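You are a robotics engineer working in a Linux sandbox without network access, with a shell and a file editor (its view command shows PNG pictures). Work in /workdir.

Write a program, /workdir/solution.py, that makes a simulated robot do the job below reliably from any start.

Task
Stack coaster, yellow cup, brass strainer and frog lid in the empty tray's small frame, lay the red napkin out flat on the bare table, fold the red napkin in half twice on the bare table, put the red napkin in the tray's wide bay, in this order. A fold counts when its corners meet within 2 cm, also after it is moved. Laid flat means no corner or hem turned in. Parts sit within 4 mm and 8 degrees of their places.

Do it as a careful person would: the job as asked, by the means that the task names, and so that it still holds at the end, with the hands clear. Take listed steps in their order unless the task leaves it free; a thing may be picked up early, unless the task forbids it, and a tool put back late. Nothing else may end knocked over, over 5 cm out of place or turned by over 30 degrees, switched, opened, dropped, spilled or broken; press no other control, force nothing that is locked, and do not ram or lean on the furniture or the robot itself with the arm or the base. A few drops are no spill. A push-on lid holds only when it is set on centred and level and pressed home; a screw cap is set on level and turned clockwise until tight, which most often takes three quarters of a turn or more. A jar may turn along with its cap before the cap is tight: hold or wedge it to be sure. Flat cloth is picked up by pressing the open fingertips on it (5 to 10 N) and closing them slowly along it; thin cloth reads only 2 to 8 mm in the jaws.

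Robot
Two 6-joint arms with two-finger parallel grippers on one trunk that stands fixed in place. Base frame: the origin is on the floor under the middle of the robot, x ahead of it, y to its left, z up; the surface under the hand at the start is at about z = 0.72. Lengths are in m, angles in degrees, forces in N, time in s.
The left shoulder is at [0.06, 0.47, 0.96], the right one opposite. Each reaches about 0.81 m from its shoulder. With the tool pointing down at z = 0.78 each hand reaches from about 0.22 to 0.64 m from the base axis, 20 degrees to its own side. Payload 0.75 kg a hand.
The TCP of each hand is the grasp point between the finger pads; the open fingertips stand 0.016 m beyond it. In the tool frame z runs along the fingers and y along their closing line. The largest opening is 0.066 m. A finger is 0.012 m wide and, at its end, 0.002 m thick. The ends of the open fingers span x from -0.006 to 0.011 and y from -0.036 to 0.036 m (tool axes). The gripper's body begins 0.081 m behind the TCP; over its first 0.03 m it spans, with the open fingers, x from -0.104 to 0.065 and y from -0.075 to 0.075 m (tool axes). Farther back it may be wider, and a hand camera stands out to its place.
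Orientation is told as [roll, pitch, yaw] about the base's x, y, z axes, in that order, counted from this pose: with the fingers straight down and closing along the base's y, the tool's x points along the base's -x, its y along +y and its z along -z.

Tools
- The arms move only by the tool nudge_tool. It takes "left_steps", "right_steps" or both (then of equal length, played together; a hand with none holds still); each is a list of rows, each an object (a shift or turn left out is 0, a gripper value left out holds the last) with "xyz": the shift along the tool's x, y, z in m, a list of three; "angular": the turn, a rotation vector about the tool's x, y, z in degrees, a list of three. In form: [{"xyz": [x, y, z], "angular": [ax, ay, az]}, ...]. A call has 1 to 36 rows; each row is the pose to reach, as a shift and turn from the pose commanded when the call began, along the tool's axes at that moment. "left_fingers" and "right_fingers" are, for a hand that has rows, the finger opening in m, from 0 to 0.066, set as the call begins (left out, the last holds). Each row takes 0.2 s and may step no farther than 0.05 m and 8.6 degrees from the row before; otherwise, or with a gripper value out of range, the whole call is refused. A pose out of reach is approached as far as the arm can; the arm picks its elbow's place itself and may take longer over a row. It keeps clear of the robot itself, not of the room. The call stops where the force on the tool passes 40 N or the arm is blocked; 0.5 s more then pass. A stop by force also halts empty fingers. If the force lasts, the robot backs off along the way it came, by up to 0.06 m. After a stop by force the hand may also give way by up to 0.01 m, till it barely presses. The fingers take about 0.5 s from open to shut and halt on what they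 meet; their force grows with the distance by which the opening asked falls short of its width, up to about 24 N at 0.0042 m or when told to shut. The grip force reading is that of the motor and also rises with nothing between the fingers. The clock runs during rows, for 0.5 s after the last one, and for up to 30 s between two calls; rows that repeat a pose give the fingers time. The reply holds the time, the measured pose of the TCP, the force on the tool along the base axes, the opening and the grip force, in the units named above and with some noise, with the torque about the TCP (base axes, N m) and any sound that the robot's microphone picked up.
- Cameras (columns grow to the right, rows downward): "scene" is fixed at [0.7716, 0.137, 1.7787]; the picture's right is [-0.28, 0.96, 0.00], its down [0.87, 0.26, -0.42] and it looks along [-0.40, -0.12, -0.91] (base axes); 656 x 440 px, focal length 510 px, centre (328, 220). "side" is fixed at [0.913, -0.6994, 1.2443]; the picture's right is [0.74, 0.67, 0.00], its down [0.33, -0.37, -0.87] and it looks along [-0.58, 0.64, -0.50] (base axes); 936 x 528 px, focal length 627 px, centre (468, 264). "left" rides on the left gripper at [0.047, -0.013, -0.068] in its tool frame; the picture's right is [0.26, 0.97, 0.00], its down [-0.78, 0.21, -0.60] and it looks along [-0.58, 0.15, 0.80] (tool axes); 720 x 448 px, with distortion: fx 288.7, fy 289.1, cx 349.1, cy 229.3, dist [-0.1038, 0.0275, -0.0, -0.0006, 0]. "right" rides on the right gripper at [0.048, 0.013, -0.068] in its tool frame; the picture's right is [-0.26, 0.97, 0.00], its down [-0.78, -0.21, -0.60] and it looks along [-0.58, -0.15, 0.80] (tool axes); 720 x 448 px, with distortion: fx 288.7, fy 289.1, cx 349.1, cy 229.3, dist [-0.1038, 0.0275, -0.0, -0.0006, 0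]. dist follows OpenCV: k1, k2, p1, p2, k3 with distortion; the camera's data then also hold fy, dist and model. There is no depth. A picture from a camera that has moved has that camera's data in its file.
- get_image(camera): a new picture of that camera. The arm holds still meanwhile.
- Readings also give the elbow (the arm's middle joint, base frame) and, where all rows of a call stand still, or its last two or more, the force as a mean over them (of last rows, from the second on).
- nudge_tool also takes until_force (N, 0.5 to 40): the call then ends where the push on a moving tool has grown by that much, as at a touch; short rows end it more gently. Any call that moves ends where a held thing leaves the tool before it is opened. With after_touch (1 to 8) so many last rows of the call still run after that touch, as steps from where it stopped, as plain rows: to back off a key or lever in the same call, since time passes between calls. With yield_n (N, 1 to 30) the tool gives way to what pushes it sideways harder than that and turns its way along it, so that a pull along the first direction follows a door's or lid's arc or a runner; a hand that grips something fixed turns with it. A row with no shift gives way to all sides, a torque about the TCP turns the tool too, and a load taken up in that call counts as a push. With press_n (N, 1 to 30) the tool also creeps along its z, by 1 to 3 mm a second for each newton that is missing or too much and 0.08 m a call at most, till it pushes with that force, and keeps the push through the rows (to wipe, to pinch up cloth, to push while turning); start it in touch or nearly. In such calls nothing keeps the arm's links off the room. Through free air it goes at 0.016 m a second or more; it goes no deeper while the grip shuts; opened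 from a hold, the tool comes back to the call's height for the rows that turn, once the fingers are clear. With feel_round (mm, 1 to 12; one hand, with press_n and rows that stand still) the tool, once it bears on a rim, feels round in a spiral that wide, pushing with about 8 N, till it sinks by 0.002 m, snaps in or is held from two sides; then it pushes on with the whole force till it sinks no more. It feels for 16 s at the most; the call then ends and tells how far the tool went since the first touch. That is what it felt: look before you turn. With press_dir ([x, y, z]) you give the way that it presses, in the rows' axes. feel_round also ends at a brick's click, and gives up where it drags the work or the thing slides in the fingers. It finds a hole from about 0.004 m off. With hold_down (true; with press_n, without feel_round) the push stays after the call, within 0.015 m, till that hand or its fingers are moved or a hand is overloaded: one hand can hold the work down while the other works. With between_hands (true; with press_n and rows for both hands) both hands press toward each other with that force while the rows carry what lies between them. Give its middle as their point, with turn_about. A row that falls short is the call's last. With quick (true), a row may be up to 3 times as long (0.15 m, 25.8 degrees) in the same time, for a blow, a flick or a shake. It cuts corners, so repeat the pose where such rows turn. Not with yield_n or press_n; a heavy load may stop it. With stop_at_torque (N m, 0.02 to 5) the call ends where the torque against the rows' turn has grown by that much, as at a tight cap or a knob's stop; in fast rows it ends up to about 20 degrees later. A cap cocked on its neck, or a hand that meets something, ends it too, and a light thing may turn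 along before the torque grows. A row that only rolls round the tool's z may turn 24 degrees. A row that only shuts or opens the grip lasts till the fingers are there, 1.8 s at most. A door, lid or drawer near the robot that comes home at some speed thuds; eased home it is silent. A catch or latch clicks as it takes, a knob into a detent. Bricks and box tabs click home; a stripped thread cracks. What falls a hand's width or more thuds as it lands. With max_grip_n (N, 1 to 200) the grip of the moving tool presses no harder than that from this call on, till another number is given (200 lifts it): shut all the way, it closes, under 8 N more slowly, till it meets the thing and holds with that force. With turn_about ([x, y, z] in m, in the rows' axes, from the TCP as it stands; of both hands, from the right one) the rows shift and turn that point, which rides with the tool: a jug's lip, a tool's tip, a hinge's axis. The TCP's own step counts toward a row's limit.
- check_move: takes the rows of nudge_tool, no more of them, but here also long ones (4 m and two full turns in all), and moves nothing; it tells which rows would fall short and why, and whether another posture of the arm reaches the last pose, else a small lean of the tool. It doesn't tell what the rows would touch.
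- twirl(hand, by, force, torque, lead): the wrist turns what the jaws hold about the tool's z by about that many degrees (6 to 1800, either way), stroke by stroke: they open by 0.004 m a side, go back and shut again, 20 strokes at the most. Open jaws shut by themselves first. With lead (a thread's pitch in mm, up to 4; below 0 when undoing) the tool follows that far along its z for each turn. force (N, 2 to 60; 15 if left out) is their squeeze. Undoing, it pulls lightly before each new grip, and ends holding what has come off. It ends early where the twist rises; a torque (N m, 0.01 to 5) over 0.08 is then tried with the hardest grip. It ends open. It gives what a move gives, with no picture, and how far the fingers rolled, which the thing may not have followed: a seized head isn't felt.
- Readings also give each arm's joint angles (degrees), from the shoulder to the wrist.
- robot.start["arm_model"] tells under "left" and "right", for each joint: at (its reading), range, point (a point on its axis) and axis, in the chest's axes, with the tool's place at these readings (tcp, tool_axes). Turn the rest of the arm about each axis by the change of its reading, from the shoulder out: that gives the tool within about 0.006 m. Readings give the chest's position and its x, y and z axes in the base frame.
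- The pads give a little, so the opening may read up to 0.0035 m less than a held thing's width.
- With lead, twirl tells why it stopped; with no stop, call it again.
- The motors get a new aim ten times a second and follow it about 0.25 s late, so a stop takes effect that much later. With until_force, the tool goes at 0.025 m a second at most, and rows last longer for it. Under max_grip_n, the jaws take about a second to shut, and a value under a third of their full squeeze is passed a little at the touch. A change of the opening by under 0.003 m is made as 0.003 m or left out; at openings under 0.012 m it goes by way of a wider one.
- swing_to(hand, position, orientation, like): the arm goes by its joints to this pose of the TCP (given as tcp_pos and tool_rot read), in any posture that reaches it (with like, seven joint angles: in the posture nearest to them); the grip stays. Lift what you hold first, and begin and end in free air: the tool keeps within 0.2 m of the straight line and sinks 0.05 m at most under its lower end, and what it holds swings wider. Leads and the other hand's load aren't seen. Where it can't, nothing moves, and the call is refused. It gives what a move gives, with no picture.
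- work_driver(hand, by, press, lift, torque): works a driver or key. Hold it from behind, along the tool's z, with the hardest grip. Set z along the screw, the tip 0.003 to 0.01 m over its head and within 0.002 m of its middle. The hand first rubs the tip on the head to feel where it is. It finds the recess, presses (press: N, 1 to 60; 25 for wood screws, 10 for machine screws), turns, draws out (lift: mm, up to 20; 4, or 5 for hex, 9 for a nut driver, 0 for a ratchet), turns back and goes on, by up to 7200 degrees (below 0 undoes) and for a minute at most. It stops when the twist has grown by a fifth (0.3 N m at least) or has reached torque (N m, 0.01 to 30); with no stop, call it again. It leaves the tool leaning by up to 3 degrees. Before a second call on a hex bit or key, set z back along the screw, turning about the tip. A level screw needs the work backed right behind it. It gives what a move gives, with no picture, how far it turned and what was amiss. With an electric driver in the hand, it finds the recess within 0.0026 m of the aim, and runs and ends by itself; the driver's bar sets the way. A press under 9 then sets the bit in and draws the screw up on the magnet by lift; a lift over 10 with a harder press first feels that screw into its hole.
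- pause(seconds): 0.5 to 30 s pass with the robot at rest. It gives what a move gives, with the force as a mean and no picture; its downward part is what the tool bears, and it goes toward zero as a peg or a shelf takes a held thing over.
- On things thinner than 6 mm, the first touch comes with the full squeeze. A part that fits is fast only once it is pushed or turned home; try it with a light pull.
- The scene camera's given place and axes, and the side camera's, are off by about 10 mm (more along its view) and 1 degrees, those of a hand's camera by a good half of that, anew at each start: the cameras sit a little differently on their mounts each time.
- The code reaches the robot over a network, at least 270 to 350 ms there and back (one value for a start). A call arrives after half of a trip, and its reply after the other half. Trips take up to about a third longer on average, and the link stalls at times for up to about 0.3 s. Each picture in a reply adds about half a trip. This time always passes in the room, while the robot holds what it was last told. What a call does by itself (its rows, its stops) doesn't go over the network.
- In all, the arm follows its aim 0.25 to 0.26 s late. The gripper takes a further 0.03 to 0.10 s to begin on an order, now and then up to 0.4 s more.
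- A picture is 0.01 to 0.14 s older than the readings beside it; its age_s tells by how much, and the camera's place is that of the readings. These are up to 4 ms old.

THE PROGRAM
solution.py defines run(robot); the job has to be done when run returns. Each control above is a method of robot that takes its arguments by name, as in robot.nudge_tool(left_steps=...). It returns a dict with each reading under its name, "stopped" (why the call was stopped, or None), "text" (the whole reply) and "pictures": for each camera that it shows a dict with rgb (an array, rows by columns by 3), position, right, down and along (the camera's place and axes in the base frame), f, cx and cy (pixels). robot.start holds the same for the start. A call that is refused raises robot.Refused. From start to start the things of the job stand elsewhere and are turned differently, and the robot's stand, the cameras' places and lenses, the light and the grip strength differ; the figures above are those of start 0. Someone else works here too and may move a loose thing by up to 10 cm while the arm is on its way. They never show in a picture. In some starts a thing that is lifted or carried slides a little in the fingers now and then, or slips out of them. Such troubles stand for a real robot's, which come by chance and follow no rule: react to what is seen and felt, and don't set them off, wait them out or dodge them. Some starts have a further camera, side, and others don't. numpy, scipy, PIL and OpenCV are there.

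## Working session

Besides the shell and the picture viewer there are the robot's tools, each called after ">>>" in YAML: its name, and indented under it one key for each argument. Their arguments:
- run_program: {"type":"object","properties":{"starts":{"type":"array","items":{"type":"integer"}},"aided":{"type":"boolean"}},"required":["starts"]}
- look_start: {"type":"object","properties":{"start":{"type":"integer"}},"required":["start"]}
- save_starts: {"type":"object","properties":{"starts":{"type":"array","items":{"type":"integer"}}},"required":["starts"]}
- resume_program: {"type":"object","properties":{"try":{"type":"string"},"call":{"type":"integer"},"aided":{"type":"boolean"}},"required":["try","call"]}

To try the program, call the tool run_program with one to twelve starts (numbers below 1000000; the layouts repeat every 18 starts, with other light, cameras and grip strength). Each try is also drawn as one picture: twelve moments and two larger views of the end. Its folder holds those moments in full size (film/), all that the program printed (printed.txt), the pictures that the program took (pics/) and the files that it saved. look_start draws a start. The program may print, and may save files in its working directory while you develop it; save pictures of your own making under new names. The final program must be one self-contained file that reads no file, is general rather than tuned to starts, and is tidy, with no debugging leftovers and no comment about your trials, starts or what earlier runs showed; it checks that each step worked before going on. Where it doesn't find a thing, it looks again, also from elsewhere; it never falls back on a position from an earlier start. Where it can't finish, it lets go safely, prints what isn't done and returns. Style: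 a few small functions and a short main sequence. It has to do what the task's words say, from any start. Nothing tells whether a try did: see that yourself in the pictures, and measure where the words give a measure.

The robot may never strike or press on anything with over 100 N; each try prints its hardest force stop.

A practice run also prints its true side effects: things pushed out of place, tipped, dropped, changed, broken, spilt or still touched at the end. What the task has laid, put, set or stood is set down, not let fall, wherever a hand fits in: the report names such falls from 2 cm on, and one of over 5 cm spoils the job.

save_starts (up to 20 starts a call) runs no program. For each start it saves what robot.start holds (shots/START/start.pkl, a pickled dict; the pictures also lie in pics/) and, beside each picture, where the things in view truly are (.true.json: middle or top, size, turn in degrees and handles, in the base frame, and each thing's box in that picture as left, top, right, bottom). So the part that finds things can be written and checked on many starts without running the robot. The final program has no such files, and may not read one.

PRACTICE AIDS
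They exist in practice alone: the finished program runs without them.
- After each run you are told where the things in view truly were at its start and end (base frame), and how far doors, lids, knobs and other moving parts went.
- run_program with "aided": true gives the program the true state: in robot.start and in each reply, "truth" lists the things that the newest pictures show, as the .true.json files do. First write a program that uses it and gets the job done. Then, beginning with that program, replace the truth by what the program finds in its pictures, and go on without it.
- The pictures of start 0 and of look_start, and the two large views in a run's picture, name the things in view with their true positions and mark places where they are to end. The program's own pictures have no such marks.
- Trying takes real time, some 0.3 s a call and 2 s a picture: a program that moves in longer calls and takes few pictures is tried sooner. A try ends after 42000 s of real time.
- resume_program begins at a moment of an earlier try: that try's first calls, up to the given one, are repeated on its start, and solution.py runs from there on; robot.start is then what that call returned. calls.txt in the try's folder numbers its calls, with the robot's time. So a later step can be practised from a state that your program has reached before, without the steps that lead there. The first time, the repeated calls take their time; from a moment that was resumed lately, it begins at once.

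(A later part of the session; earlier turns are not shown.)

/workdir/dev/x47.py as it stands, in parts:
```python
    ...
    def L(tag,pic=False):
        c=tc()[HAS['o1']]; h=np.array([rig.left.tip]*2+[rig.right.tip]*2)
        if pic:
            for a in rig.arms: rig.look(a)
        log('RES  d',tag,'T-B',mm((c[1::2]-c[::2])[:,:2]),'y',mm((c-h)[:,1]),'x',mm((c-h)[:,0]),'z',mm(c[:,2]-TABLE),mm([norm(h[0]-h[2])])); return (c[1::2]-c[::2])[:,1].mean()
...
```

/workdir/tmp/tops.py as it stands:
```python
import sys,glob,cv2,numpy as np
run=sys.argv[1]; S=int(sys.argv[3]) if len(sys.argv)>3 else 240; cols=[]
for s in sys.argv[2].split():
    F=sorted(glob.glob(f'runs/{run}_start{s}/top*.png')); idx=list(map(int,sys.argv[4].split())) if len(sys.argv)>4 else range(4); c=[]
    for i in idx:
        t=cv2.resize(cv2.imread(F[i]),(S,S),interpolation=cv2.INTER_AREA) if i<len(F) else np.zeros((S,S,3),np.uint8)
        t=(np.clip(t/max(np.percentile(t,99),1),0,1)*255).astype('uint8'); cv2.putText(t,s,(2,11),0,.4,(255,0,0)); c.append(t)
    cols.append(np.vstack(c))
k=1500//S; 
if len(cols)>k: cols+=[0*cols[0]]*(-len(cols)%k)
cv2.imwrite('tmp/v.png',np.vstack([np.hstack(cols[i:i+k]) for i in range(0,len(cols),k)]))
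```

```bash
cd /workdir; tail -22 runs/230_start340/dev.txt | cut -c1-230; echo; grep -n "fingers': 0.0}\|stopped" runs/230_start333/dev.txt | cut -c1-200; tail -42 runs/230_start333/dev.txt | grep "^#" | cut -c1-160
```

```text
#252 t=479.4 rt=641 3 {'right_fingers': 0.006} r:[0.343, -0.1386, 0.7679][51.7, 35.2, 6.3] F[6.7, 4.7, -7.2] w0.0058  
   miss r [-2.1 -0.3 -0.8]
#253 pic {'camera': 'side'}
RES  slide hd-23 t58>122 [69, 67, -14] [37, 94, 30] [[-6, 8, 23], [-14, 10, 18]]
   ease 0.4 ['hd-2 t45>95', 'hd-91 t45>-56']
#254 t=483.2 rt=651 10 {} l:[0.2965, -0.1744, 0.7773][36.9, -30.8, -112.1] F[-2.6, 12.1, 3.6] w0.002 r:[0.4073, -0.1416, 0.754][45.6, 8.0, -2.7] F[6.5, 3.3, -7.6] w0.0058  
   miss r [-0.3 -0.2  0.5]
   miss l [ 0.7 -2.6  8.7]
#255 pic {'camera': 'side'}
RES  slide hd-2 t45>95 [78, 43, -32] [37, 22, 15] [[18, -5, 48], [12, -6, 43]]
#256 t=485.0 rt=657 1 {'right_fingers': 0.0} r:[0.4071, -0.1415, 0.7542][45.6, 8.0, -2.8] F[6.6, 2.6, 0.0] w0.0017  ['left_mean force: [-2.44, 11.26, 4.04]', 'right_mean force: [6.87, 2.78, -0.71]']
#257 pic {'camera': 'side'}
#258 pic {'camera': 'left'}
RES  taken True [0.002, 0.0017] [[-24, 8, -39], [-25, -1, -39]] [41, 22, 95, 43]
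   ease 0.0 ['hd-58 t42>-45', 'hd-0 t54>78']
#259 t=488.7 rt=668 8 {} l:[0.3055, -0.1784, 0.7794][17.3, -40.2, -69.4] F[-0.9, 4.2, 2.8] w0.0017 r:[0.4068, -0.1835, 0.7753][54.4, -1.6, -11.6] F[4.1, 2.7, -8.3] w0.0017  
   miss l [ 4.3 -0.1  0.3]
   miss r [-1.3  1.1 -0.2]
RES  STRAIN 7.1 ['hd-38 t42>-41', 'hd0 t44>76']
RES fold_again Trouble no clear way for the arms
RES Trouble no clear way for the arms
#260 pic {'camera': 'side'}

60:#28 t=67.2 rt=85 11 {'left_fingers': 0.0} l:[0.6773, 0.1943, 0.7486][45.7, -24.2, -49.6] F[-12.1, 7.8, 4.4] w0.0  
100:#48 t=111.0 rt=122 1 {'max_grip_n': 22, 'left_fingers': 0.0} l:[0.5421, 0.0539, 0.7418][-2.5, -29.2, -77.2] F[-3.4, 2.4, 3.1] w0.0533  ['left_mean force: [-4.12, 3.18, 2.84]', 'right_mean force: [
155:#74 t=160.3 rt=164 1 {'max_grip_n': 22, 'right_fingers': 0.0} r:[0.5925, -0.0603, 0.7731][2.3, -41.6, 16.0] F[-6.6, -5.9, 4.4] w0.0529  ['left_mean force: [1.61, -3.34, -0.39]', 'right_mean force:
213:#102 t=206.6 rt=206 1 {'max_grip_n': 22, 'right_fingers': 0.0} r:[0.4724, -0.0727, 0.7685][2.5, -36.4, 12.7] F[-2.0, -3.4, 2.6] w0.0511  ['left_mean force: [0.32, -0.49, -0.17]', 'right_mean force
278:#133 t=258.0 rt=246 1 {'max_grip_n': 22, 'left_fingers': 0.0} l:[0.3626, -0.0426, 0.738][-0.2, -12.2, -59.3] F[-4.8, 9.0, 3.2] w0.0508  ['left_mean force: [-1.0, 1.9, 3.35]', 'right_mean force: [1
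287:#135 t=262.7 rt=250 14 {} l:[0.376, 0.0526, 0.8113][-1.0, -11.9, -68.5] F[1.0, -1.8, 0.8] w0.0162 stopped in row 9 (left hand): the held thing left the tool; the commanded pose is now the measured
308:#146 t=282.2 rt=263 1 {'max_grip_n': 22, 'left_fingers': 0.0} l:[0.3693, 0.0294, 0.7378][0.3, 3.3, -44.7] F[-6.0, 7.4, 3.3] w0.0508  ['left_mean force: [-3.2, 4.35, 3.63]', 'right_mean force: [0.0
317:#148 t=286.7 rt=267 17 {} l:[0.3727, 0.0473, 0.8393][-0.3, 3.2, -52.1] F[3.8, -4.9, 0.5] w0.0162 stopped in row 8 (left hand): the held thing left the tool; the commanded pose is now the measured 
#148 t=286.7 rt=267 17 {} l:[0.3727, 0.0473, 0.8393][-0.3, 3.2, -52.1] F[3.8, -4.9, 0.5] w0.0162 stopped in row 8 (left hand): the held thing left the tool; the
#149 t=288.1 rt=267 1 {'left_fingers': 0.066} l:[0.3725, 0.0477, 0.8393][-0.2, 3.4, -52.1] F[3.7, -4.3, 0.7] w0.0659  ['left_mean force: [1.03, -1.23, 0.02]', '
#150 t=292.6 rt=270 18 {'left_fingers': 0.066} l:[0.1654, 0.2277, 0.9834][-0.4, 2.1, -69.0] F[2.8, -5.9, 0.4] w0.0659  
#151 pic {'camera': 'scene'}
#152 t=296.2 rt=273 10 {} l:[0.4042, 0.1268, 0.9403][-0.5, -16.0, -44.6] F[-5.6, 5.1, -0.4] w0.0659  
#153 pic {'camera': 'left'}
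#154 t=299.5 rt=275 10 {'left_fingers': 0.066} l:[0.166, 0.2263, 0.9884][0.0, 2.0, -68.8] F[2.2, -6.2, 0.4] w0.0659  
#155 t=304.0 rt=278 18 {} r:[0.4019, -0.0813, 0.9495][-0.6, -21.7, 48.6] F[-6.3, -6.9, -1.0] w0.0659  
#156 pic {'camera': 'right'}
#157 t=308.9 rt=281 18 {'right_fingers': 0.066} r:[0.1563, -0.2102, 0.9877][-1.3, -3.7, 70.2] F[2.4, 7.9, -0.2] w0.0659  
#158 t=314.2 rt=284 22 {} l:[0.4234, -0.0076, 0.9377][-0.5, -16.0, -52.3] F[-9.5, 12.0, -1.9] w0.0659  
#159 pic {'camera': 'left'}
#160 t=319.9 rt=287 22 {'left_fingers': 0.066} l:[0.1656, 0.2288, 0.9879][-0.2, 2.0, -68.8] F[3.8, -6.5, 0.5] w0.0659  
#161 t=323.5 rt=289 14 {} r:[0.3814, -0.2142, 0.9471][-0.3, -21.5, 38.0] F[-5.9, -4.0, -0.5] w0.0659  
#162 pic {'camera': 'right'}
#163 t=327.7 rt=292 14 {'right_fingers': 0.066} r:[0.1574, -0.2093, 0.9892][-1.3, -3.7, 70.4] F[1.5, 2.6, -2.7] w0.0659  
#164 pic {'camera': 'side'}
```

```bash
cd /workdir; grep "^RES" runs/230_start336/dev.txt | sed 's/, /,/g' | cut -c5-170 | tail -42
```

```text
P {'lay': 6,'pics': 0}
final [([2,-2,0],0),([0,-2,0],0),([-1,-1,0],0),([-1,-1,1],0)]
state stacked 243
 overview 0.0206 [160,162] 21 0.8 [129,143,158,132] (0.32,0.766)
 overview 0.0199 [158,159] 21 0.79 [128,141,153,130] (0.32,0.766)
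heap [[151,83,1],[-3,-43,2],[244,-52,1],[228,107,7]] (0.51,0.756)
 overview 0.0362 [213,245] 0 0.7 [162,167,243,155] (0.51,0.756)
 hem [(1,4),(2,6)] [[151,83],[-3,-43],[244,-52],[228,107]]
 tow [598,64] [-123,-103] [[549,175],[326,73],[503,-71],[617,64]]
 overview 0.044 [226,252] 43 0.77 [251,224,172,169] (0.61,0.753)
 hem [(1,6),(2,8)] [[160,79],[-63,-23],[114,-167],[228,-32]]
 close r (2,[-2,-2,2],125,129,90)
 pressed r [3,3,3] 0.0
 sweep True r 0.0017 hd-250 t25>110 [0,-1,-5] [[15,-3,-12]]
 pulled -40 (1,[3,2,18],1,105) [248,-33] [[159,84],[-68,-43],[119,-196],[227,-28]]
 straight ([0,-19],2,1,105) [248] 0.0017
 close l (1,[-6,-1,18],1,3,85)
 overview 0.0472 [251,257] -43 0.73 [164,251,248,208] (0.67,0.755)
 hem [(1,18),(2,34)] [[159,84],[-68,-43],[129,-201],[227,-28]]
 close r (2,[-25,16,-25],82,84,139)
 pressed r [4,2,4] 0.2
 sweep True r 0.0014 hd82 t10>82 [1,-5,-4] [[2,-6,-48]]
 pulled -40 (1,[-4,-1,3],9,95) [227,-23] [[147,95],[-58,-91],[122,-200],[229,-54]]
 straight ([3,-52],0,9,95) [227] 0.0013
 close l (1,[-2,1,3],9,7,87)
 pressed l [3,0,2] -0.5
 sweep False l 0.0 hd9 t35>9 [-6,-4,-8] [[25,16,0]]
 overview 0.0478 [253,269] -39 0.7 [195,264,248,181] (0.68,0.757)
 hem [(1,13),(2,6)] [[131,96],[-63,-97],[159,-223],[229,-53]]
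 tow [513,-107] [-38,14] [[520,192],[326,-2],[504,-131],[618,43]]
 overview 0.0467 [219,273] -39 0.78 [195,264,212,198] (0.65,0.755)
 hem [(1,13),(2,7)] [[131,96],[-63,-98],[115,-227],[229,-53]]
 close r (2,[-4,2,2],126,102,69)
 pressed r [-1,1,5] -0.4
 sweep True r 0.0016 hd-234 t10>126 [-1,2,-5] [[8,-2,-4]]
 pulled -40 None [244,-29] [[114,90],[-64,-117],[124,-258],[231,-83]]
 straight None [244] 0.0016
lay_out Trouble the napkin does not lie flat
Trouble the napkin does not lie flat
```

```bash
cd /workdir; N=$(grep -B1 "RES  overview" runs/230_start336/dev.txt | grep -o "^#[0-9]*" | tr -d '#' | sed -n 3,5p); python3 tmp/mm2.py 3 230_333:151 230_333:153 230_333:156 $(for n in $N; do echo 230_336:$n; done); cat src/d_survey.py | sed -n 1,200p | grep -n "def find_parts" -A45
```

```text
48:def find_parts(view, parts, low, high):
49-    """The poses of those parts that show in a picture, each where it matches best and no other has been found."""
50-    view, found = view.without(), {}
51-    for part in parts:
52-        pose, score = part.spot(view, low, high)
53-        if score > 0.52:
54-            found[part] = pose
55-            cv2.fillConvexPoly(view.clear, cv2.convexHull(view.project(apply(pose, part.hull)).astype(np.int32)), 0)
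56-    return found
57-
58-
59-def lookouts(rig, scene):
60-    """Yields the scene picture, and then as long as it takes pictures of the table from the hands."""
61-    yield scene
62-    for aside, arm in product((.2, .35), rig.arms):
63-        target = at_height(TRAY.place + [.12, -aside, 0], 0)
64-        rig.travel({arm: aimed(target, heading(target - arm.shoulder), 20, .25)})
65-        yield rig.look(arm)
66-        park(rig)
67-
68-
69-def first_look(rig):
70-    """Finds the tray and the dish roughly in the scene picture."""
71-    for attempt in range(3):
72-        view, missing = rig.look(), []
73-        for thing, low, high in ((TRAY, [.2, 0], [.65, .6]), (DISH, [.2, -.6], [.75, 0])):
74-            pose, score = thing.spot(view, low, high, cell=0.004)
75-            thing.put(pose)
76-            missing += [thing.name] * bool(score < 0.45)
77-        if not missing:
78-            return view
79-    raise Trouble("cannot find the " + ", ".join(missing))
80-
81-
82-def locate_parts(rig, scene):
83-    """Finds the parts roughly."""
84-    found = {}
85-    for view in lookouts(rig, scene):
86-        found = find_parts(view, PARTS, [TRAY.place[0] - .14, DISH.place[1] + .13], TRAY.place + [.35, .02, 0]) | found
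87-        if len(found) == len(PARTS):
88-            for part, pose in found.items():
89-                part.put(pose)
90-            return
91-    raise Trouble("cannot find the " + ", ".join(part.name for part in PARTS if part not in found))
92-
93-
```

View /workdir/tmp/v.png

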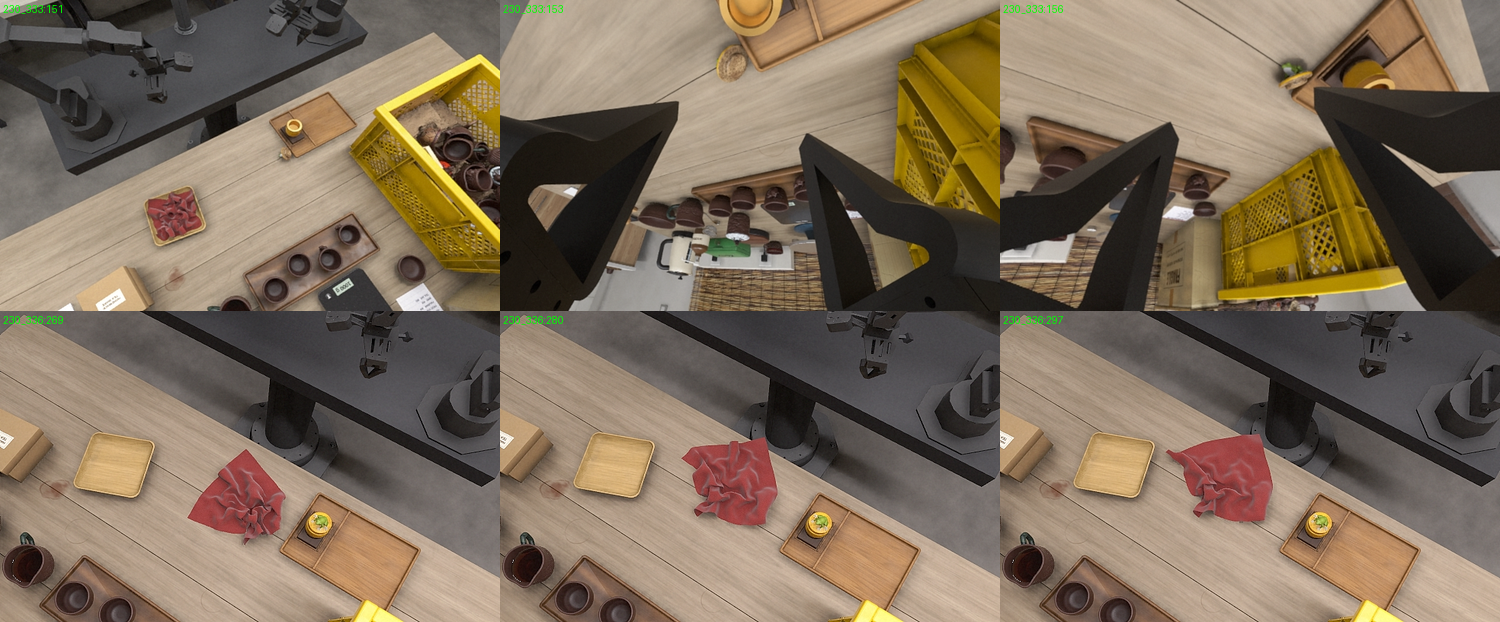

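```bash
cd /workdir; cat > tmp/st14.py <<'E'
import sys,glob,re,numpy as np
rows=[]
for d in sorted(glob.glob('/workdir/runs/*_start*')):
    n=int(d.split('/')[-1][:3])
    if n<int(sys.argv[1]): continue
    try: L=[l for l in open(d+'/dev.txt').read().replace(', ',',').split('\n') if l.startswith('RES')]
    except: continue
    f1=[l for l in L if l.startswith('RES F1')]
    if not f1: continue
    i=L.index(f1[0]); L=L[:i]
    g=lambda k:[l for l in L if re.match('RES +'+k,l)]
    if not g('release'): continue
    le,ri=[eval(x) for x in re.findall(r'\[.*?\]',f1[0])]
    st=int(d.split('start')[-1])
    rows.append((le[1],f"{n} {st} L{st%18} n{len(g('sweep .* l '))} F1{le[:2]} {g('sweep True l')[-1][18:]} cl{g('close l')[-1][13:]} rel{g('release')[-1].split()[5]} {' '.join(g('laid')[-1].split()[3:5])}"))
for r in sorted(rows): print(re.sub(r' t(\d+)>-?\d+',r' t\1',r[1]).replace('0.00','').replace(', ',','))
E
python3 tmp/st14.py 222 | cut -c1-150 | awk 'NR%3==0 || NR>58'
```

```text
225 290 L2 n1 F1[107,-7] 17 hd5 t35 [-1,-1,-2] [[17,0,-17]] cl(1,[-1,0,2],5,9,86) rel[10,2,-25] [272,265,272,274] [375,391]
225 293 L5 n1 F1[3,2] 18 hd4 t30 [-1,-1,0] [[20,-7,-9]] cl(1,[2,-1,2],4,8,88) rel[21,-5,-12] [266,268,262,260] [361,386]
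223 270 L0 n1 F1[10,5] 21 hd4 t25 [-1,-4,1] [[16,-1,-4]] cl(1,[-1,0,2],4,3,87) rel[17,1,-8] [267,269,271,272] [375,388]
230 324 L0 n1 F1[7,5] 21 hd-3 t30 [-3,-2,1] [[17,-4,-11]] cl(1,[-4,2,2],-3,-1,86) rel[17,6,-16] [269,266,269,276] [373,390]
223 264 L12 n1 F1[7,6] 2 hd5 t35 [-1,-1,-2] [[16,-5,-15]] cl(1,[-1,0,2],5,6,85) rel[19,-2,-20] [271,262,276,270] [375,387]
223 274 L4 n1 F1[14,6] 17 hd1 t25 [0,-1,-3] [[19,-9,-13]] cl(1,[1,1,2],1,3,86) rel[19,-7,-16] [268,271,273,276] [378,391]
226 292 L4 n1 F1[9,6] 22 hd7 t30 [-3,1,-3] [[20,-6,-18]] cl(1,[0,1,1],7,8,87) rel[19,-3,-20] [269,269,273,270] [374,390]
225 296 L8 n1 F1[8,7] 22 hd2 t25 [2,1,-1] [[21,-7,-13]] cl(1,[2,-2,2],2,4,87) rel[21,-5,-14] [270,270,272,269] [376,388]
224 280 L10 n1 F1[5,8] 17 hd-11 t35 [-2,-2,0] [[18,-7,-6]] cl(1,[1,0,2],4,1,86) rel[17,-6,-6] [265,267,271,274] [376,385]
222 255 L3 n1 F1[9,9] 17 hd0 t35 [0,0,-3] [[19,-6,-18]] cl(1,[2,-1,2],0,0,87) rel[21,-1,-21] [273,261,272,270] [371,390]
224 281 L11 n1 F1[3,9] 19 hd-10 t35 [-1,-2,-1] [[17,-8,-9]] cl(1,[-2,0,2],-10,-8,88) rel[18,-7,-13] [271,267,269,275] [375,390]
226 306 L0 n1 F1[8,9] 21 hd2 t30 [-3,-2,0] [[16,-2,-15]] cl(1,[-2,-1,2],2,2,86) rel[18,0,-19] [271,269,269,274] [375,390]
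227 315 L9 n1 F1[21,9] 17 hd-14 t30 [4,2,-4] [[8,-1,-13]] cl(1,[-3,1,2],6,9,86) rel[10,-1,-18] [259,258,269,274] [362,386]
223 275 L5 n1 F1[38,10] 16 hd-3 t30 [0,-2,-1] [[21,-5,-15]] cl(1,[4,0,2],-3,-2,86) rel[20,-7,-14] [269,261,264,270] [366,387]
222 256 L4 n1 F1[10,11] 21 hd0 t25 [-2,-1,-2] [[16,-8,-5]] cl(1,[0,0,2],0,3,85) rel[19,-7,-6] [266,266,260,275] [371,384]
222 263 L11 n1 F1[4,12] 22 hd33 t35 [-1,1,1] [[19,2,-14]] cl(1,[-3,0,2],33,31,86) rel[17,7,-20] [269,259,271,235] [369,363]
225 291 L3 n1 F1[7,12] 2 hd10 t35 [1,-1,-3] [[16,-1,-8]] cl(1,[1,0,2],10,9,85) rel[16,0,-10] [271,264,268,271] [370,389]
224 287 L17 n1 F1[6,13] 21 hd3 t25 [-3,-2,-1] [[17,-8,-8]] cl(1,[-2,0,2],3,3,86) rel[19,-6,-14] [271,269,258,260] [357,389]
227 320 L14 n1 F1[5,13] 18 hd4 t30 [-2,-2,0] [[15,-3,-14]] cl(1,[-1,0,2],4,3,86) rel[15,-2,-19] [266,264,275,271] [373,388]
227 323 L17 n1 F1[6,13] 18 hd4 t20 [-2,1,0] [[13,-5,-15]] cl(1,[-4,1,2],4,4,87) rel[15,-1,-20] [272,265,271,274] [376,388]
224 284 L14 n1 F1[13,14] 2 hd3 t30 [-1,1,1] [[20,4,-12]] cl(1,[-1,1,2],3,0,87) rel[20,7,-14] [270,257,265,273] [365,387]
224 286 L16 n1 F1[4,14] 2 hd13 t30 [-1,-1,0] [[14,-3,-17]] cl(1,[-3,0,2],13,15,86) rel[15,3,-21] [275,266,272,269] [374,391]
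226 290 L2 n1 F1[14,14] 17 hd5 t35 [1,-1,-2] [[20,4,-11]] cl(1,[0,-1,2],5,5,87) rel[21,6,-14] [263,269,274,274] [372,391]
226 302 L14 n1 F1[4,14] 15 hd-5 t30 [-4,-2,0] [[20,5,-10]] cl(1,[0,1,2],-5,-4,87) rel[21,6,-12] [263,257,273,273] [365,388]
230 349 L7 n1 F1[5,15] 18 hd12 t35 [-2,-2,0] [[21,5,-11]] cl(1,[-1,-1,2],12,12,87) rel[22,7,-12] [270,257,270,273] [368,388]
230 326 L2 n1 F1[6,16] 22 hd-26 t25 [0,-2,-3] [[19,-6,-7]] cl(1,[1,-2,2],-26,-23,86) rel[20,-6,-6] [266,267,269,270] [369,389]
230 328 L4 n1 F1[6,16] 17 hd9 t30 [-1,1,-3] [[18,2,-19]] cl(1,[1,1,1],14,16,89) rel[19,3,-19] [269,269,274,274] [378,390]
223 272 L2 n1 F1[4,17] 16 hd-3 t35 [-1,-2,-3] [[17,-3,-17]] cl(1,[-1,-1,2],-3,-3,85) rel[20,-2,-19] [273,263,264,263] [365,386]
230 331 L7 n1 F1[20,19] 18 hd74 t20 [0,-3,0] [[14,-3,6]] cl(1,[-4,2,2],44,41,86) rel[10,1,2] [256,264,265,272] [361,386]
225 289 L1 n1 F1[4,20] 2 hd6 t30 [-1,0,-3] [[18,-2,-20]] cl(1,[1,1,2],6,4,87) rel[19,3,-18] [273,264,269,271] [371,391]
226 304 L16 n1 F1[-14,20] 23 hd1 t25 [-1,-1,-1] [[18,-6,-13]] cl(1,[-2,0,2],1,1,87) rel[19,7,-15] [271,263,270,272] [372,389]
226 296 L8 n1 F1[13,34] 18 hd-2 t30 [1,1,-1] [[13,-11,-11]] cl(1,[1,-2,2],-2,2,86) rel[13,-10,-10] [268,242,274,272] [357,389]
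225 261 L9 n1 F1[11,35] 17 hd1 t25 [-1,0,-2] [[12,-13,-9]] cl(1,[-3,1,2],1,2,86) rel[13,-9,-11] [266,245,273,271] [355,389]
226 303 L15 n1 F1[-5,36] 29 hd6 t35 [0,0,-2] [[18,-2,-19]] cl(1,[1,-2,2],6,11,87) rel[24,-4,-15] [264,268,274,273] [371,391]
230 327 L3 n2 F1[-4,40] 14 hd-41 t10 [-2,-5,-3] [[12,-1,-4]] cl(1,[6,-4,-1],-41,-43,55) rel[12,0,-4] [265,252,271,262] [357,385]
225 292 L4 n1 F1[2,44] 19 hd-4 t30 [-1,-3,-2] [[19,-2,-17]] cl(1,[2,1,2],-4,0,85) rel[18,-2,-20] [269,267,273,274] [376,390]
```

```bash
cd /workdir; for r in 225_start292 226_start303 226_start304 226_start296 225_start261 230_start332; do echo == $r; grep -E "^RES +(grips|pinch |hang|down|F1)" runs/$r/dev.txt | sed 's/, /,/g' | cut -c5-200; done; python3 tmp/crop.py '225_292 226_303 226_304 226_296' 'hang:0:side:0 down:0:side:0' 4 '(250,80,700,430)'
```

```text
== 225_start292
 grips [3,11,7,2] [ 5 15] [0,243]
pinch [0.0,1.6] hand [2,-1] moved [-6,-4,13,-26] now [-143,128,-124,109]
 grips [3,10,6,4] [ 5 15] [0,239]
pinch [1.6,1.6] hand [3,4] moved [3,-23,17,18] now [-136,108,-122,122]
 hang T-B [[33,51],[42,22]] y [-12,39,-18,4] x [-20,13,-16,26] z [16,43,34,39] [231]
 down [0.33  0.033] [[3,53],[6,20]] [234] ['hd-90 t36>-10','hd-269 t37>22'] [0.0016,0.0016]
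F1 True T-B left [2,44,12] right [12,25,4]
== 226_start303
 grips [4,6,6,3] [-10  15] [0,240]
pinch [1.1,1.8] hand [2,1] moved [0,-10,18,-17] now [-132,121,-119,119]
 hang T-B [[36,38],[29,31]] y [-17,21,-21,10] x [-17,19,-10,19] z [31,52,36,36] [250]
 down [0.332 0.075] [[-3,35],[22,34]] [249] ['hd-90 t38>16','hd-270 t40>24'] [0.0011,0.0018]
F1 True T-B left [-5,36,1] right [23,34,0]
== 226_start304
 grips [5,10,6,2] [15 15] [0,242]
pinch [1.6,1.6] hand [1,1] moved [18,-12,15,-9] now [-116,124,-120,126]
 hang T-B [[17,26],[21,14]] y [17,43,-12,2] x [-5,12,-14,7] z [26,45,28,28] [233]
 down [ 0.305 -0.025] [[-11,20],[3,20]] [234] ['hd-93 t29>-22','hd-267 t28>19'] [0.0016,0.0016]
F1 True T-B left [-14,20,5] right [4,21,7]
== 226_start296
 grips [6,6,7,6] [-10  15] [0,245]
pinch [0.0,1.8] hand [3,3] moved [7,-8,19,-8] now [-131,125,-123,123]
pinch [1.8,1.8] hand [1] moved [9,-8,-1,2] now [-115,124,-123,123]
 hang T-B [[19,35],[42,4]] y [-20,15,-13,-9] x [-6,13,-25,17] z [37,29,34,34] [249]
 down [0.33 0.03] [[21,34],[8,11]] [250] ['hd-91 t38>14','hd-268 t36>21'] [0.0018,0.0018]
F1 True T-B left [13,34,7] right [8,12,11]
== 225_start261
 grips [4,5,7,2] [-10  15] [5,246]
pinch [1.7,1.7] hand [2,3] moved [21,-6,16,-9] now [-114,129,-119,127]
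 hang T-B [[28,35],[26,3]] y [-20,15,-6,-3] x [-2,26,-16,10] z [33,33,29,27] [253]
 down [ 0.317 -0.077] [[11,35],[12,14]] [254] ['hd-90 t37>16','hd-269 t14>63'] [0.0017,0.0017]
F1 True T-B left [11,35,14] right [13,14,8]
== 230_start332
 grips [9,2,7,1] [-15  20] [0,242]
pinch [0.0,1.8] hand [2,2] moved [-1,3,14,-10] now [-136,136,-123,123]
pinch [0.0,1.8] hand [-1] moved [5,-2,1,0] now [-128,136,-123,121]
pinch [1.8,1.8] hand [0] moved [11,-10,-1,1] now [-118,126,-123,122]
 hang T-B [[15,6],[10,7]] y [10,16,-11,-4] x [-7,8,-16,-6] z [36,30,30,33] [250]
 down [0.33  0.026] [[10,6],[9,11]] [250] ['hd-90 t39>23','hd-269 t20>61'] [0.0018,0.0018]
F1 True T-B left [10,7,8] right [9,13,0]
```

View /workdir/tmp/v.png

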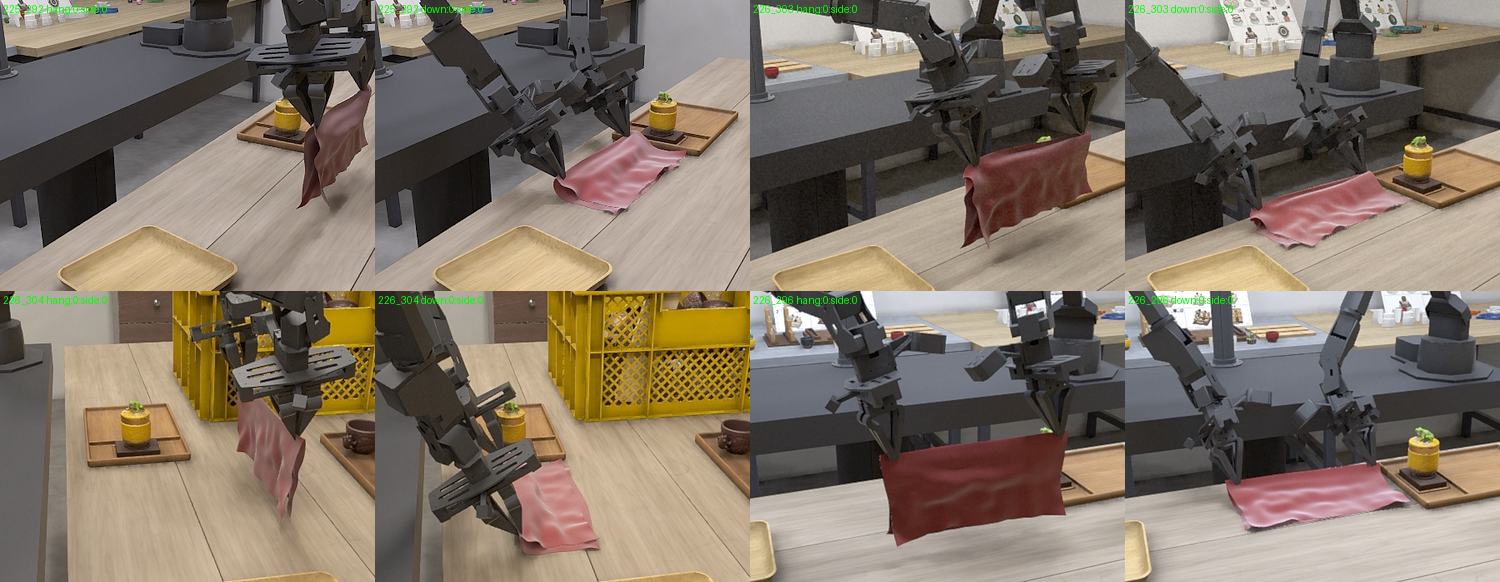

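```bash
cd /workdir; for s in 327 331; do grep "^RES" runs/230_start$s/dev.txt | sed 's/, /,/g' | cut -c5-150 | sed -n '/^heap/,/^laid/p' | grep -v pressed; done; python3 tmp/tops.py 230 '327 331 334 326' 300 '0 1 2 3'
```

```text
heap [[104,89,3],[-3,51,1],[150,-107,1],[220,96,3]] (0.41,0.772)
 overview 0.029 [198,230] -45 0.64 [62,189,217,203] (0.41,0.772)
 hem [(1,18),(2,3)] [[104,90],[-3,52],[150,-106],[220,97]]
 close r (2,[4,-1,2],99,100,89)
 sweep True r 0.0017 hd-261 t30>99 [2,-2,-2] [[6,3,-12]]
 pulled -40 (1,[1,5,1],-16,73) [234,32] [[104,89],[-3,50],[175,-97],[222,99]]
 straight ([-1,-16],-20,-16,73) [234] 0.0014
 close l (1,[3,3,1],-16,-6,49)
 sweep True l 0.0019 hd-16 t30>-16 [3,1,-3] [[22,1,-12]]
 spread [248. 241. 260. 263.] [367. 348.] [2,18,27,7] (0.81,0.758) 0.121 [0.0017,0.0012]
 release hd-46 t13>140 [11] [24,1,-12] [243. 233. 258. 265.] [366. 339.]
 overview 0.0612 [266,275] 4 0.84 [251,234,264,261] (0.83,0.745)
 hem [(1,2),(2,7)] [[216,164],[-30,110],[-23,-123],[246,-99]]
 close r (2,[5,0,-5],50,48,80)
 sweep True r 0.0014 hd50 t10>50 [1,-3,-2] [[12,3,-11]]
 pulled -59 (1,[-5,-9,-1],-41,69) [244,2] [[216,162],[-33,103],[82,-108],[240,-102]]
 straight ([-6,-18],-43,-41,69) [244] 0.0014
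 close l (1,[6,-4,-1],-41,-43,55)
 sweep True l 0.0014 hd-41 t10>-41 [-2,-5,-3] [[12,-1,-4]]
 spread [265. 246. 269. 263.] [385. 352.] [6,9,21,7] (0.85,0.752) 0.121 [0.0014,0.0014]
 release hd-45 t14>135 [5] [12,0,-4] [263. 243. 269. 263.] [385. 348.]
 overview 0.0645 [270,277] 1 0.86 [266,247,259,259] (0.88,0.738)
laid [1,2,3,0] [265,252,271,262] [357,385] [7,9,7,6] (0.88,0.738)
heap [[91,82,3],[109,-68,1],[232,-112,1],[256,78,10]] (0.4,0.764)
 overview 0.0286 [164,239] 0 0.73 [146,156,129,201] (0.4,0.764)
 hem [(1,46),(2,2)] [[91,81],[109,-69],[232,-113],[256,77]]
 close r (2,[-2,-5,2],114,112,89)
 sweep True r 0.0018 hd-256 t25>104 [3,-1,-3] [[13,-2,-10]]
 pulled -40 None [153,178] [[111,98],[143,-132],[278,-193],[301,-5]]
 straight None [153] 0.0018
 overview 0.0372 [176,309] 5 0.69 [125,229,151,272] (0.51,0.757)
 hem [(1,3),(2,3)] [[111,98],[143,-132],[283,-198],[301,-5]]
 tow [462,-90] [-50,87] [[406,131],[385,-21],[467,-138],[598,3]]
 overview 0.0387 [208,254] 35 0.73 [133,224,191,166] (0.53,0.754)
 hem [(1,4),(2,2)] [[111,117],[90,-35],[172,-152],[303,-11]]
 close r (2,[-1,-2,1],79,77,71)
 sweep True r 0.0018 hd79 t10>79 [4,-4,-2] [[6,-1,-8]]
 pulled -40 (1,[0,1,2],44,88) [217,114] [[119,123],[79,-90],[268,-190],[309,-25]]
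 straight ([-11,-57],29,44,88) [217] 0.0018
 close l (1,[-4,2,2],44,41,86)
 sweep True l 0.0018 hd74 t20>-106 [0,-3,0] [[14,-3,6]]
 spread [246. 250. 261. 272.] [382. 344.] [1,8,18,4] (0.88,0.75) 0.121 [0.0018,0.0015]
 release hd-45 t13>136 [19] [10,1,2] [246. 248. 262. 272.] [384. 341.]
 overview 0.0687 [272,280] 4 0.9 [262,256,262,268] (0.92,0.738)
laid [1,2,3,0] [256,264,265,272] [361,386] [1,6,4,1] (0.92,0.738)
```

View /workdir/tmp/v.png

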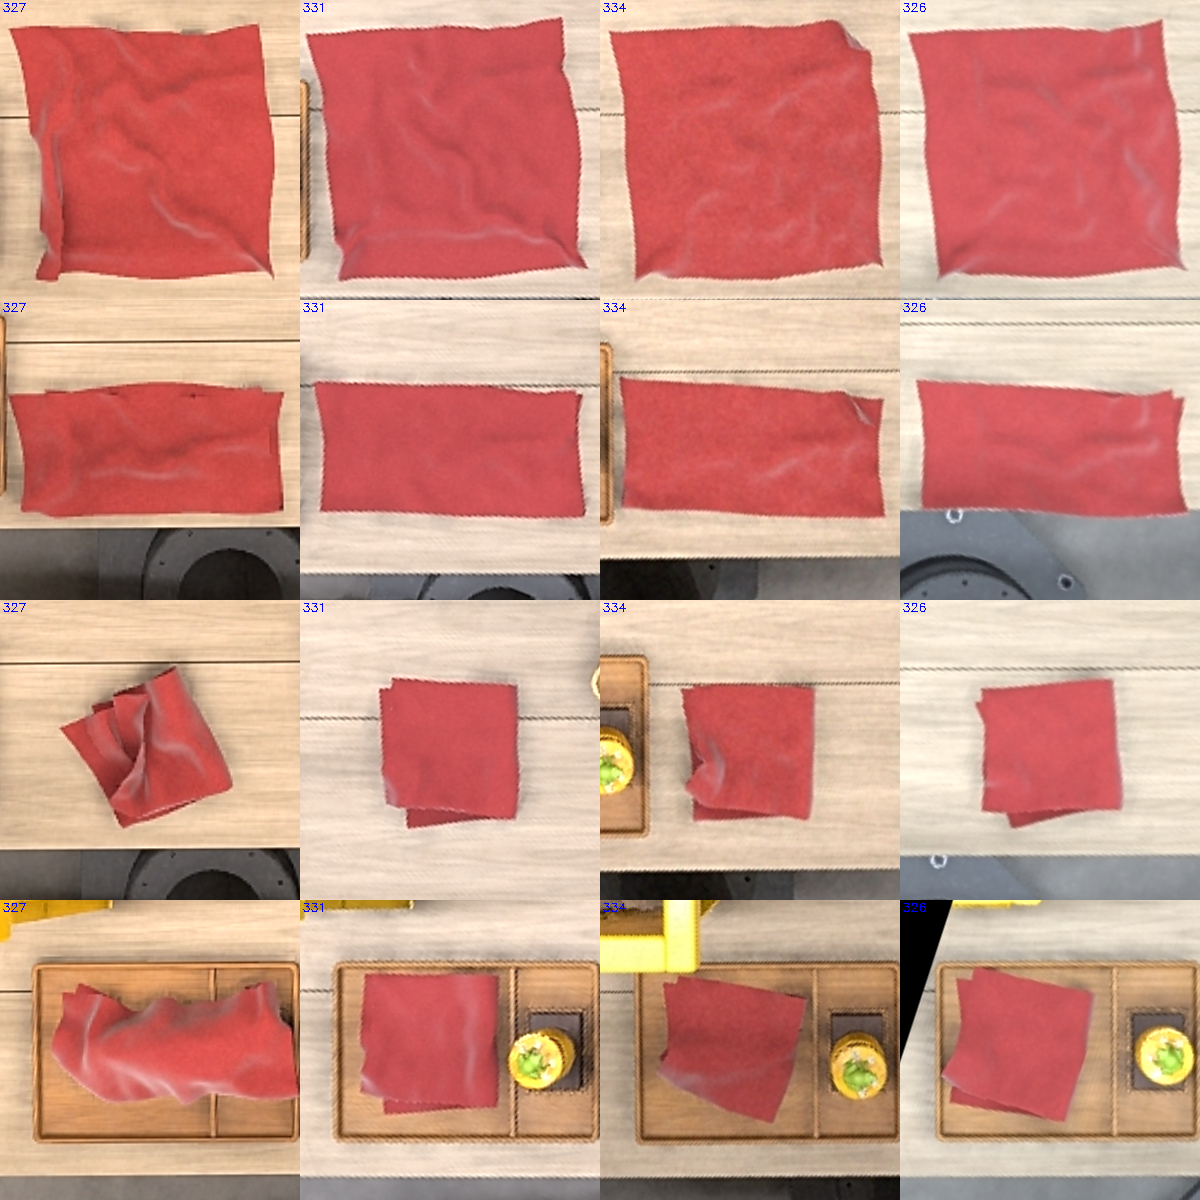

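```bash
cd /workdir; cat > tmp/st15.py <<'E'
import sys,glob,re,numpy as np
rows=[]
for d in sorted(glob.glob('/workdir/runs/*_start*')):
    n=int(d.split('/')[-1][:3])
    if n<int(sys.argv[1]): continue
    try: L=[l for l in open(d+'/dev.txt').read().replace(', ',',').split('\n') if l.startswith('RES')]
    except: continue
    g=lambda k:[l for l in L if re.match('RES +'+k,l)]
    if not g('laid') or not g('heap'): continue
    w=g('laid')[0].split(); s,dg,z=eval(w[3]),eval(w[4]),eval(w[5])
    st=int(d.split('start')[-1]); h=np.array(eval(g('heap')[0].split()[2]))
    f1=re.findall(r'\[.*?\]',g('F1')[0])[1] if g('F1') else ''
    fin=[x[0].split()[x[0].split().index('xy')+1] if x else '-' for x in (g('F2'),g('STOW'))]
    rows.append((s[2]+s[3],f"{n} {st} L{st%18} {s[2:]} d{dg[0]} z{z[2]} heap3 {(h[3]-h[2]).tolist()} str{len(g('stroked'))} F1r {f1} {' '.join(fin)}".replace(', ',',')))
rows.sort(); print(len(rows))
for r in rows[:24]+rows[24::6]: print(r[1])
E
python3 tmp/st15.py 222; grep -l "RES  stroked" runs/2*/dev.txt | head -20
```

```text
75
230 334 L10 [243,248] d338 z27 heap3 [-24,171,0] str0 F1r [-15,36,29] 24 30
222 263 L11 [271,235] d369 z3 heap3 [71,163,4] str0 F1r [8,11,7] 11 75
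224 287 L17 [258,260] d357 z24 heap3 [60,199,0] str0 F1r [-6,24,15] 17 36
227 318 L12 [255,263] d356 z0 heap3 [-34,212,-1] str0 F1r [6,11,0] 20 20
225 293 L5 [262,260] d361 z12 heap3 [-14,194,0] str0 F1r [-14,20,8] 14 92
225 294 L6 [260,262] d355 z10 heap3 [73,183,-1] str2 F1r [-1,22,10] 25 129
222 261 L9 [263,263] d362 z26 heap3 [10,160,1] str0 F1r [-4,20,22] 68 84
223 272 L2 [264,263] d365 z9 heap3 [-29,166,0] str0 F1r [8,19,3] 16 23
227 319 L13 [262,266] d361 z8 heap3 [30,188,6] str0 F1r [5,12,8] 13 10
224 282 L12 [262,270] d368 z1 heap3 [55,184,0] str0 F1r [5,8,-1] 15 23
223 271 L1 [263,270] d386 z1 heap3 [92,208,5] str0 F1r [-11,-11,-17] 35 42
230 327 L3 [271,262] d357 z7 heap3 [70,203,2] str0 F1r [7,25,10] 108 223
222 262 L10 [259,275] d375 z1 heap3 [56,209,0] str0 F1r [7,-8,2] 50 153
223 275 L5 [264,270] d366 z3 heap3 [39,140,31] str0 F1r [6,3,0] - -
222 256 L4 [260,275] d371 z5 heap3 [-65,211,-1] str0 F1r [11,14,3] 19 16
230 335 L11 [266,269] d364 z9 heap3 [0,219,11] str0 F1r [2,11,15] 18 20
224 283 L13 [266,270] d361 z1 heap3 [-13,174,0] str0 F1r [4,11,3] 13 14
224 285 L15 [268,269] d370 z3 heap3 [39,216,10] str0 F1r [9,12,2] 11 236
226 299 L11 [268,269] d365 z5 heap3 [13,143,11] str0 F1r [6,16,3] 35 97
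227 311 L5 [266,271] d372 z4 heap3 [-22,160,2] str0 F1r [7,10,4] 20 16
230 331 L7 [265,272] d361 z4 heap3 [24,190,9] str0 F1r [5,9,7] 45 33
224 284 L14 [265,273] d365 z4 heap3 [53,170,11] str0 F1r [-5,14,4] 38 34
223 265 L13 [271,268] d372 z1 heap3 [38,219,1] str0 F1r [4,12,4] 33 22
223 267 L15 [267,272] d367 z1 heap3 [26,188,0] str0 F1r [-9,9,1] 31 115
225 291 L3 [268,271] d370 z7 heap3 [-25,210,-1] str0 F1r [7,13,5] 25 30
223 266 L14 [271,270] d373 z7 heap3 [73,207,5] str0 F1r [4,11,11] 19 11
230 340 L16 [268,273] d371 z5 heap3 [-13,214,0] str0 F1r [9,11,8] - -
223 270 L0 [271,272] d375 z4 heap3 [119,195,14] str0 F1r [5,10,4] 11 12
227 316 L10 [272,271] d372 z5 heap3 [71,174,7] str0 F1r [4,11,6] 91 44
224 288 L0 [272,272] d372 z3 heap3 [110,131,2] str0 F1r [6,12,6] 15 12
223 264 L12 [276,270] d375 z2 heap3 [48,225,4] str0 F1r [9,12,2] 19 24
225 292 L4 [273,274] d376 z2 heap3 [58,163,3] str0 F1r [12,25,4] 53 74
230 328 L4 [274,274] d378 z5 heap3 [105,172,11] str0 F1r [5,16,4] 18 14
runs/225_start261/dev.txt
runs/225_start294/dev.txt
runs/226_start296/dev.txt
```

```bash
cd /workdir; for s in 324 326 328 331 332 334 335 349; do echo == $s; grep -E "^RES +(taken|far|off|F2|overview)" runs/230_start$s/dev.txt | sed 's/, /,/g' | sed -n '/taken/,/F2/p' | sed -n 1,8p | sed -E "s/\['hd.*//" | cut -c6-140; done
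```

```text
== 324
taken True [0.0018,0.0018] [[-32,6,-28],[-36,1,-32]] [41,24,98,43]
far [500,50] c [[-7,9,2],[-3,1,8],[-223,47,99],[-229,41,99]] tips [[-205,154,72],[-202,70,73]] 
far [488,65] c [[-4,5,2],[2,-1,7],[-123,-10,104],[-130,-19,105]] tips [[-102,99,92],[-113,9,70]] 
far [489,67] c [[-5,5,2],[2,0,9],[-56,2,61],[-63,-7,64]] tips [[-26,113,40],[-55,21,25]] 
far [489,67] c [[-9,1,2],[-3,-5,8],[-49,4,51],[-51,-4,55]] tips [[-17,112,17],[-49,22,15]] 
off [490,61] [[-3,-3,2],[3,3,10],[-6,-31,49],[4,-55,48]] tip [-23,-44,15]
off [490,62] [[-3,-4,1],[3,4,1],[3,10,3],[14,5,1]] tip [-21,34,13]
overview 0.0198 [148,148] 0 0.9 [130,132,134,136] (0.28,0.74)
== 326
taken True [0.002,0.002] [[-25,5,-22],[-18,-1,-36]] [40,23,95,43]
far [531,65] c [[-8,7,4],[3,0,7],[-213,46,96],[-221,50,102]] tips [[-203,139,78],[-197,64,73]] 
far [531,71] c [[-10,9,5],[2,3,7],[-110,7,97],[-115,12,106]] tips [[-90,99,90],[-100,24,71]] 
far [532,73] c [[-12,10,5],[0,4,8],[-63,10,50],[-68,16,58]] tips [[-28,100,39],[-57,25,21]] 
far [532,73] c [[-8,9,3],[4,5,7],[-62,5,39],[-68,10,47]] tips [[-18,94,19],[-54,21,12]] 
off [525,71] [[-3,-7,4],[2,6,9],[3,-58,41],[3,-82,33]] tip [-13,-52,12]
off [518,109] [[-1,-7,1],[1,6,2],[16,-1,1],[15,0,6]] tip [-8,-8,17]
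overview 0.0194 [148,149] 5 0.88 [125,145,133,133] (0.28,0.742)
== 328
taken True [0.002,0.0017] [[-21,3,-34],[-21,-5,-43]] [40,25,101,43]
far [490,33] c [[-9,9,1],[4,2,5],[-211,50,103],[-221,52,104]] tips [[-192,152,74],[-188,63,73]] 
far [485,44] c [[-11,6,1],[2,1,4],[-120,6,107],[-129,8,111]] tips [[-95,108,92],[-107,21,71]] 
far [484,44] c [[-11,5,1],[3,0,4],[-58,7,63],[-66,6,70]] tips [[-27,111,41],[-53,20,25]] 
far [484,44] c [[-11,5,1],[4,0,4],[-53,11,58],[-60,6,64]] tips [[-15,105,16],[-50,21,19]] 
off [482,41] [[-3,-8,1],[3,8,4],[2,-33,45],[7,-39,49]] tip [-19,-46,19]
off [482,41] [[-3,-8,1],[3,8,3],[9,-1,2],[16,-4,7]] tip [-17,35,21]
overview 0.0195 [146,148] 0 0.9 [148,113,136,134] (0.28,0.739)
== 331
taken True [0.0018,0.0018] [[-24,8,-31],[-28,0,-29]] [41,23,103,43]
far [492,66] c [[-41,32,8],[-23,12,18],[-237,45,104],[-241,40,98]] tips [[-223,150,76],[-218,62,74]] 
far [482,61] c [[-26,22,8],[-5,5,18],[-98,-3,103],[-104,-8,99]] tips [[-77,99,91],[-89,14,68]] 
far [484,58] c [[-23,24,8],[-1,7,16],[-52,9,63],[-61,0,59]] tips [[-23,111,41],[-50,22,26]] 
far [484,58] c [[-23,24,7],[-9,8,26],[-51,4,55],[-60,-6,51]] tips [[-16,101,17],[-50,17,18]] 
off [468,44] [[-8,-9,8],[8,9,23],[10,-26,54],[24,-51,31]] tip [-1,-36,18]
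off [465,50] [[-11,-10,2],[10,10,1],[21,16,1],[33,2,5]] tip [1,40,14]
overview 0.0202 [145,158] 2 0.88 [145,111,138,143] (0.29,0.741)
== 332
taken True [0.0018,0.0018] [[-19,0,-27],[-20,-3,-32]] [41,22,103,43]
far [491,56] c [[-13,15,4],[-9,7,11],[-229,41,95],[-234,40,97]] tips [[-216,148,78],[-209,55,72]] 
far [483,59] c [[-7,10,4],[-1,3,12],[-111,2,96],[-115,2,100]] tips [[-84,106,91],[-98,17,69]] 
far [483,59] c [[-6,11,4],[0,4,12],[-59,6,57],[-63,5,61]] tips [[-25,112,39],[-52,20,25]] 
far [483,59] c [[-7,9,4],[-1,2,11],[-50,6,49],[-55,4,53]] tips [[-15,106,16],[-45,20,16]] 
off [476,56] [[-4,-3,4],[4,3,12],[-27,-41,41],[3,-62,36]] tip [-12,-44,16]
off [478,57] [[-4,-3,1],[4,4,2],[1,11,4],[14,1,6]] tip [-10,32,14]
overview 0.0198 [146,148] 0 0.91 [131,138,132,133] (0.28,0.739)
== 334
taken True [0.002,0.0016] [[-25,9,-41],[-25,-4,-45]] [41,23,95,43]
far [452,21] c [[11,19,1],[13,2,1],[-204,31,106],[-210,29,103]] tips [[-166,103,56],[-177,33,69]] 
far [449,31] c [[6,18,1],[9,1,1],[-122,14,113],[-128,13,113]] tips [[-107,87,66],[-106,19,70]] 
far [448,37] c [[3,19,1],[7,2,1],[-66,13,71],[-70,1,70]] tips [[-57,91,30],[-59,19,25]] 
far [448,37] c [[5,19,1],[9,2,1],[-59,13,60],[-63,1,58]] tips [[-47,87,16],[-51,19,14]] 
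off [437,44] [[-9,-2,1],[9,2,1],[8,-60,39],[20,-78,36]] tip [-8,-58,13]
off [444,49] [[-9,-1,1],[9,1,1],[7,-1,2],[13,-11,6]] tip [-14,13,14]
overview 0.018 [139,143] 0 0.91 [136,116,134,138] (0.26,0.75)
== 335
taken True [0.002,0.002] [[-26,4,-28],[-25,-8,-33]] [45,25,98,43]
far [469,106] c [[-6,4,2],[2,-2,5],[-216,31,97],[-227,32,94]] tips [[-205,137,79],[-198,53,72]] 
far [467,108] c [[-4,4,1],[5,-1,3],[-106,4,100],[-118,4,100]] tips [[-85,106,92],[-96,25,70]] 
far [465,108] c [[-3,2,1],[6,-3,2],[-59,6,59],[-64,1,63]] tips [[-26,105,37],[-54,21,27]] 
far [465,108] c [[0,3,3],[9,-2,6],[-59,6,45],[-63,0,48]] tips [[-20,102,18],[-51,23,13]] 
off [465,112] [[-3,-5,2],[3,5,5],[-7,-54,48],[6,-60,48]] tip [-21,-57,11]
off [465,112] [[-3,-5,1],[3,5,2],[2,-8,2],[12,-11,4]] tip [-19,31,16]
overview 0.0179 [142,142] -2 0.89 [130,120,134,136] (0.26,0.747)
== 349
taken True [0.002,0.0016] [[-28,6,-42],[-30,-3,-45]] [43,25,100,43]
far [497,22] c [[-1,6,3],[8,-1,5],[-203,61,113],[-210,55,111]] tips [[-184,159,76],[-177,71,75]] 
far [494,37] c [[0,8,1],[11,3,1],[-125,13,112],[-132,-1,113]] tips [[-99,111,90],[-112,20,68]] 
far [491,39] c [[-2,5,1],[9,-1,1],[-58,15,73],[-64,3,76]] tips [[-25,113,40],[-54,20,26]] 
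far [491,39] c [[-2,4,3],[9,-1,4],[-53,18,60],[-58,5,63]] tips [[-16,113,17],[-51,22,12]] 
off [490,43] [[-3,-5,2],[3,5,3],[-8,-44,50],[1,-77,43]] tip [-22,-53,12]
off [490,43] [[-3,-5,0],[3,6,1],[4,8,2],[11,1,5]] tip [-19,22,12]
overview 0.0194 [145,145] 4 0.92 [126,134,134,140] (0.28,0.74)
```

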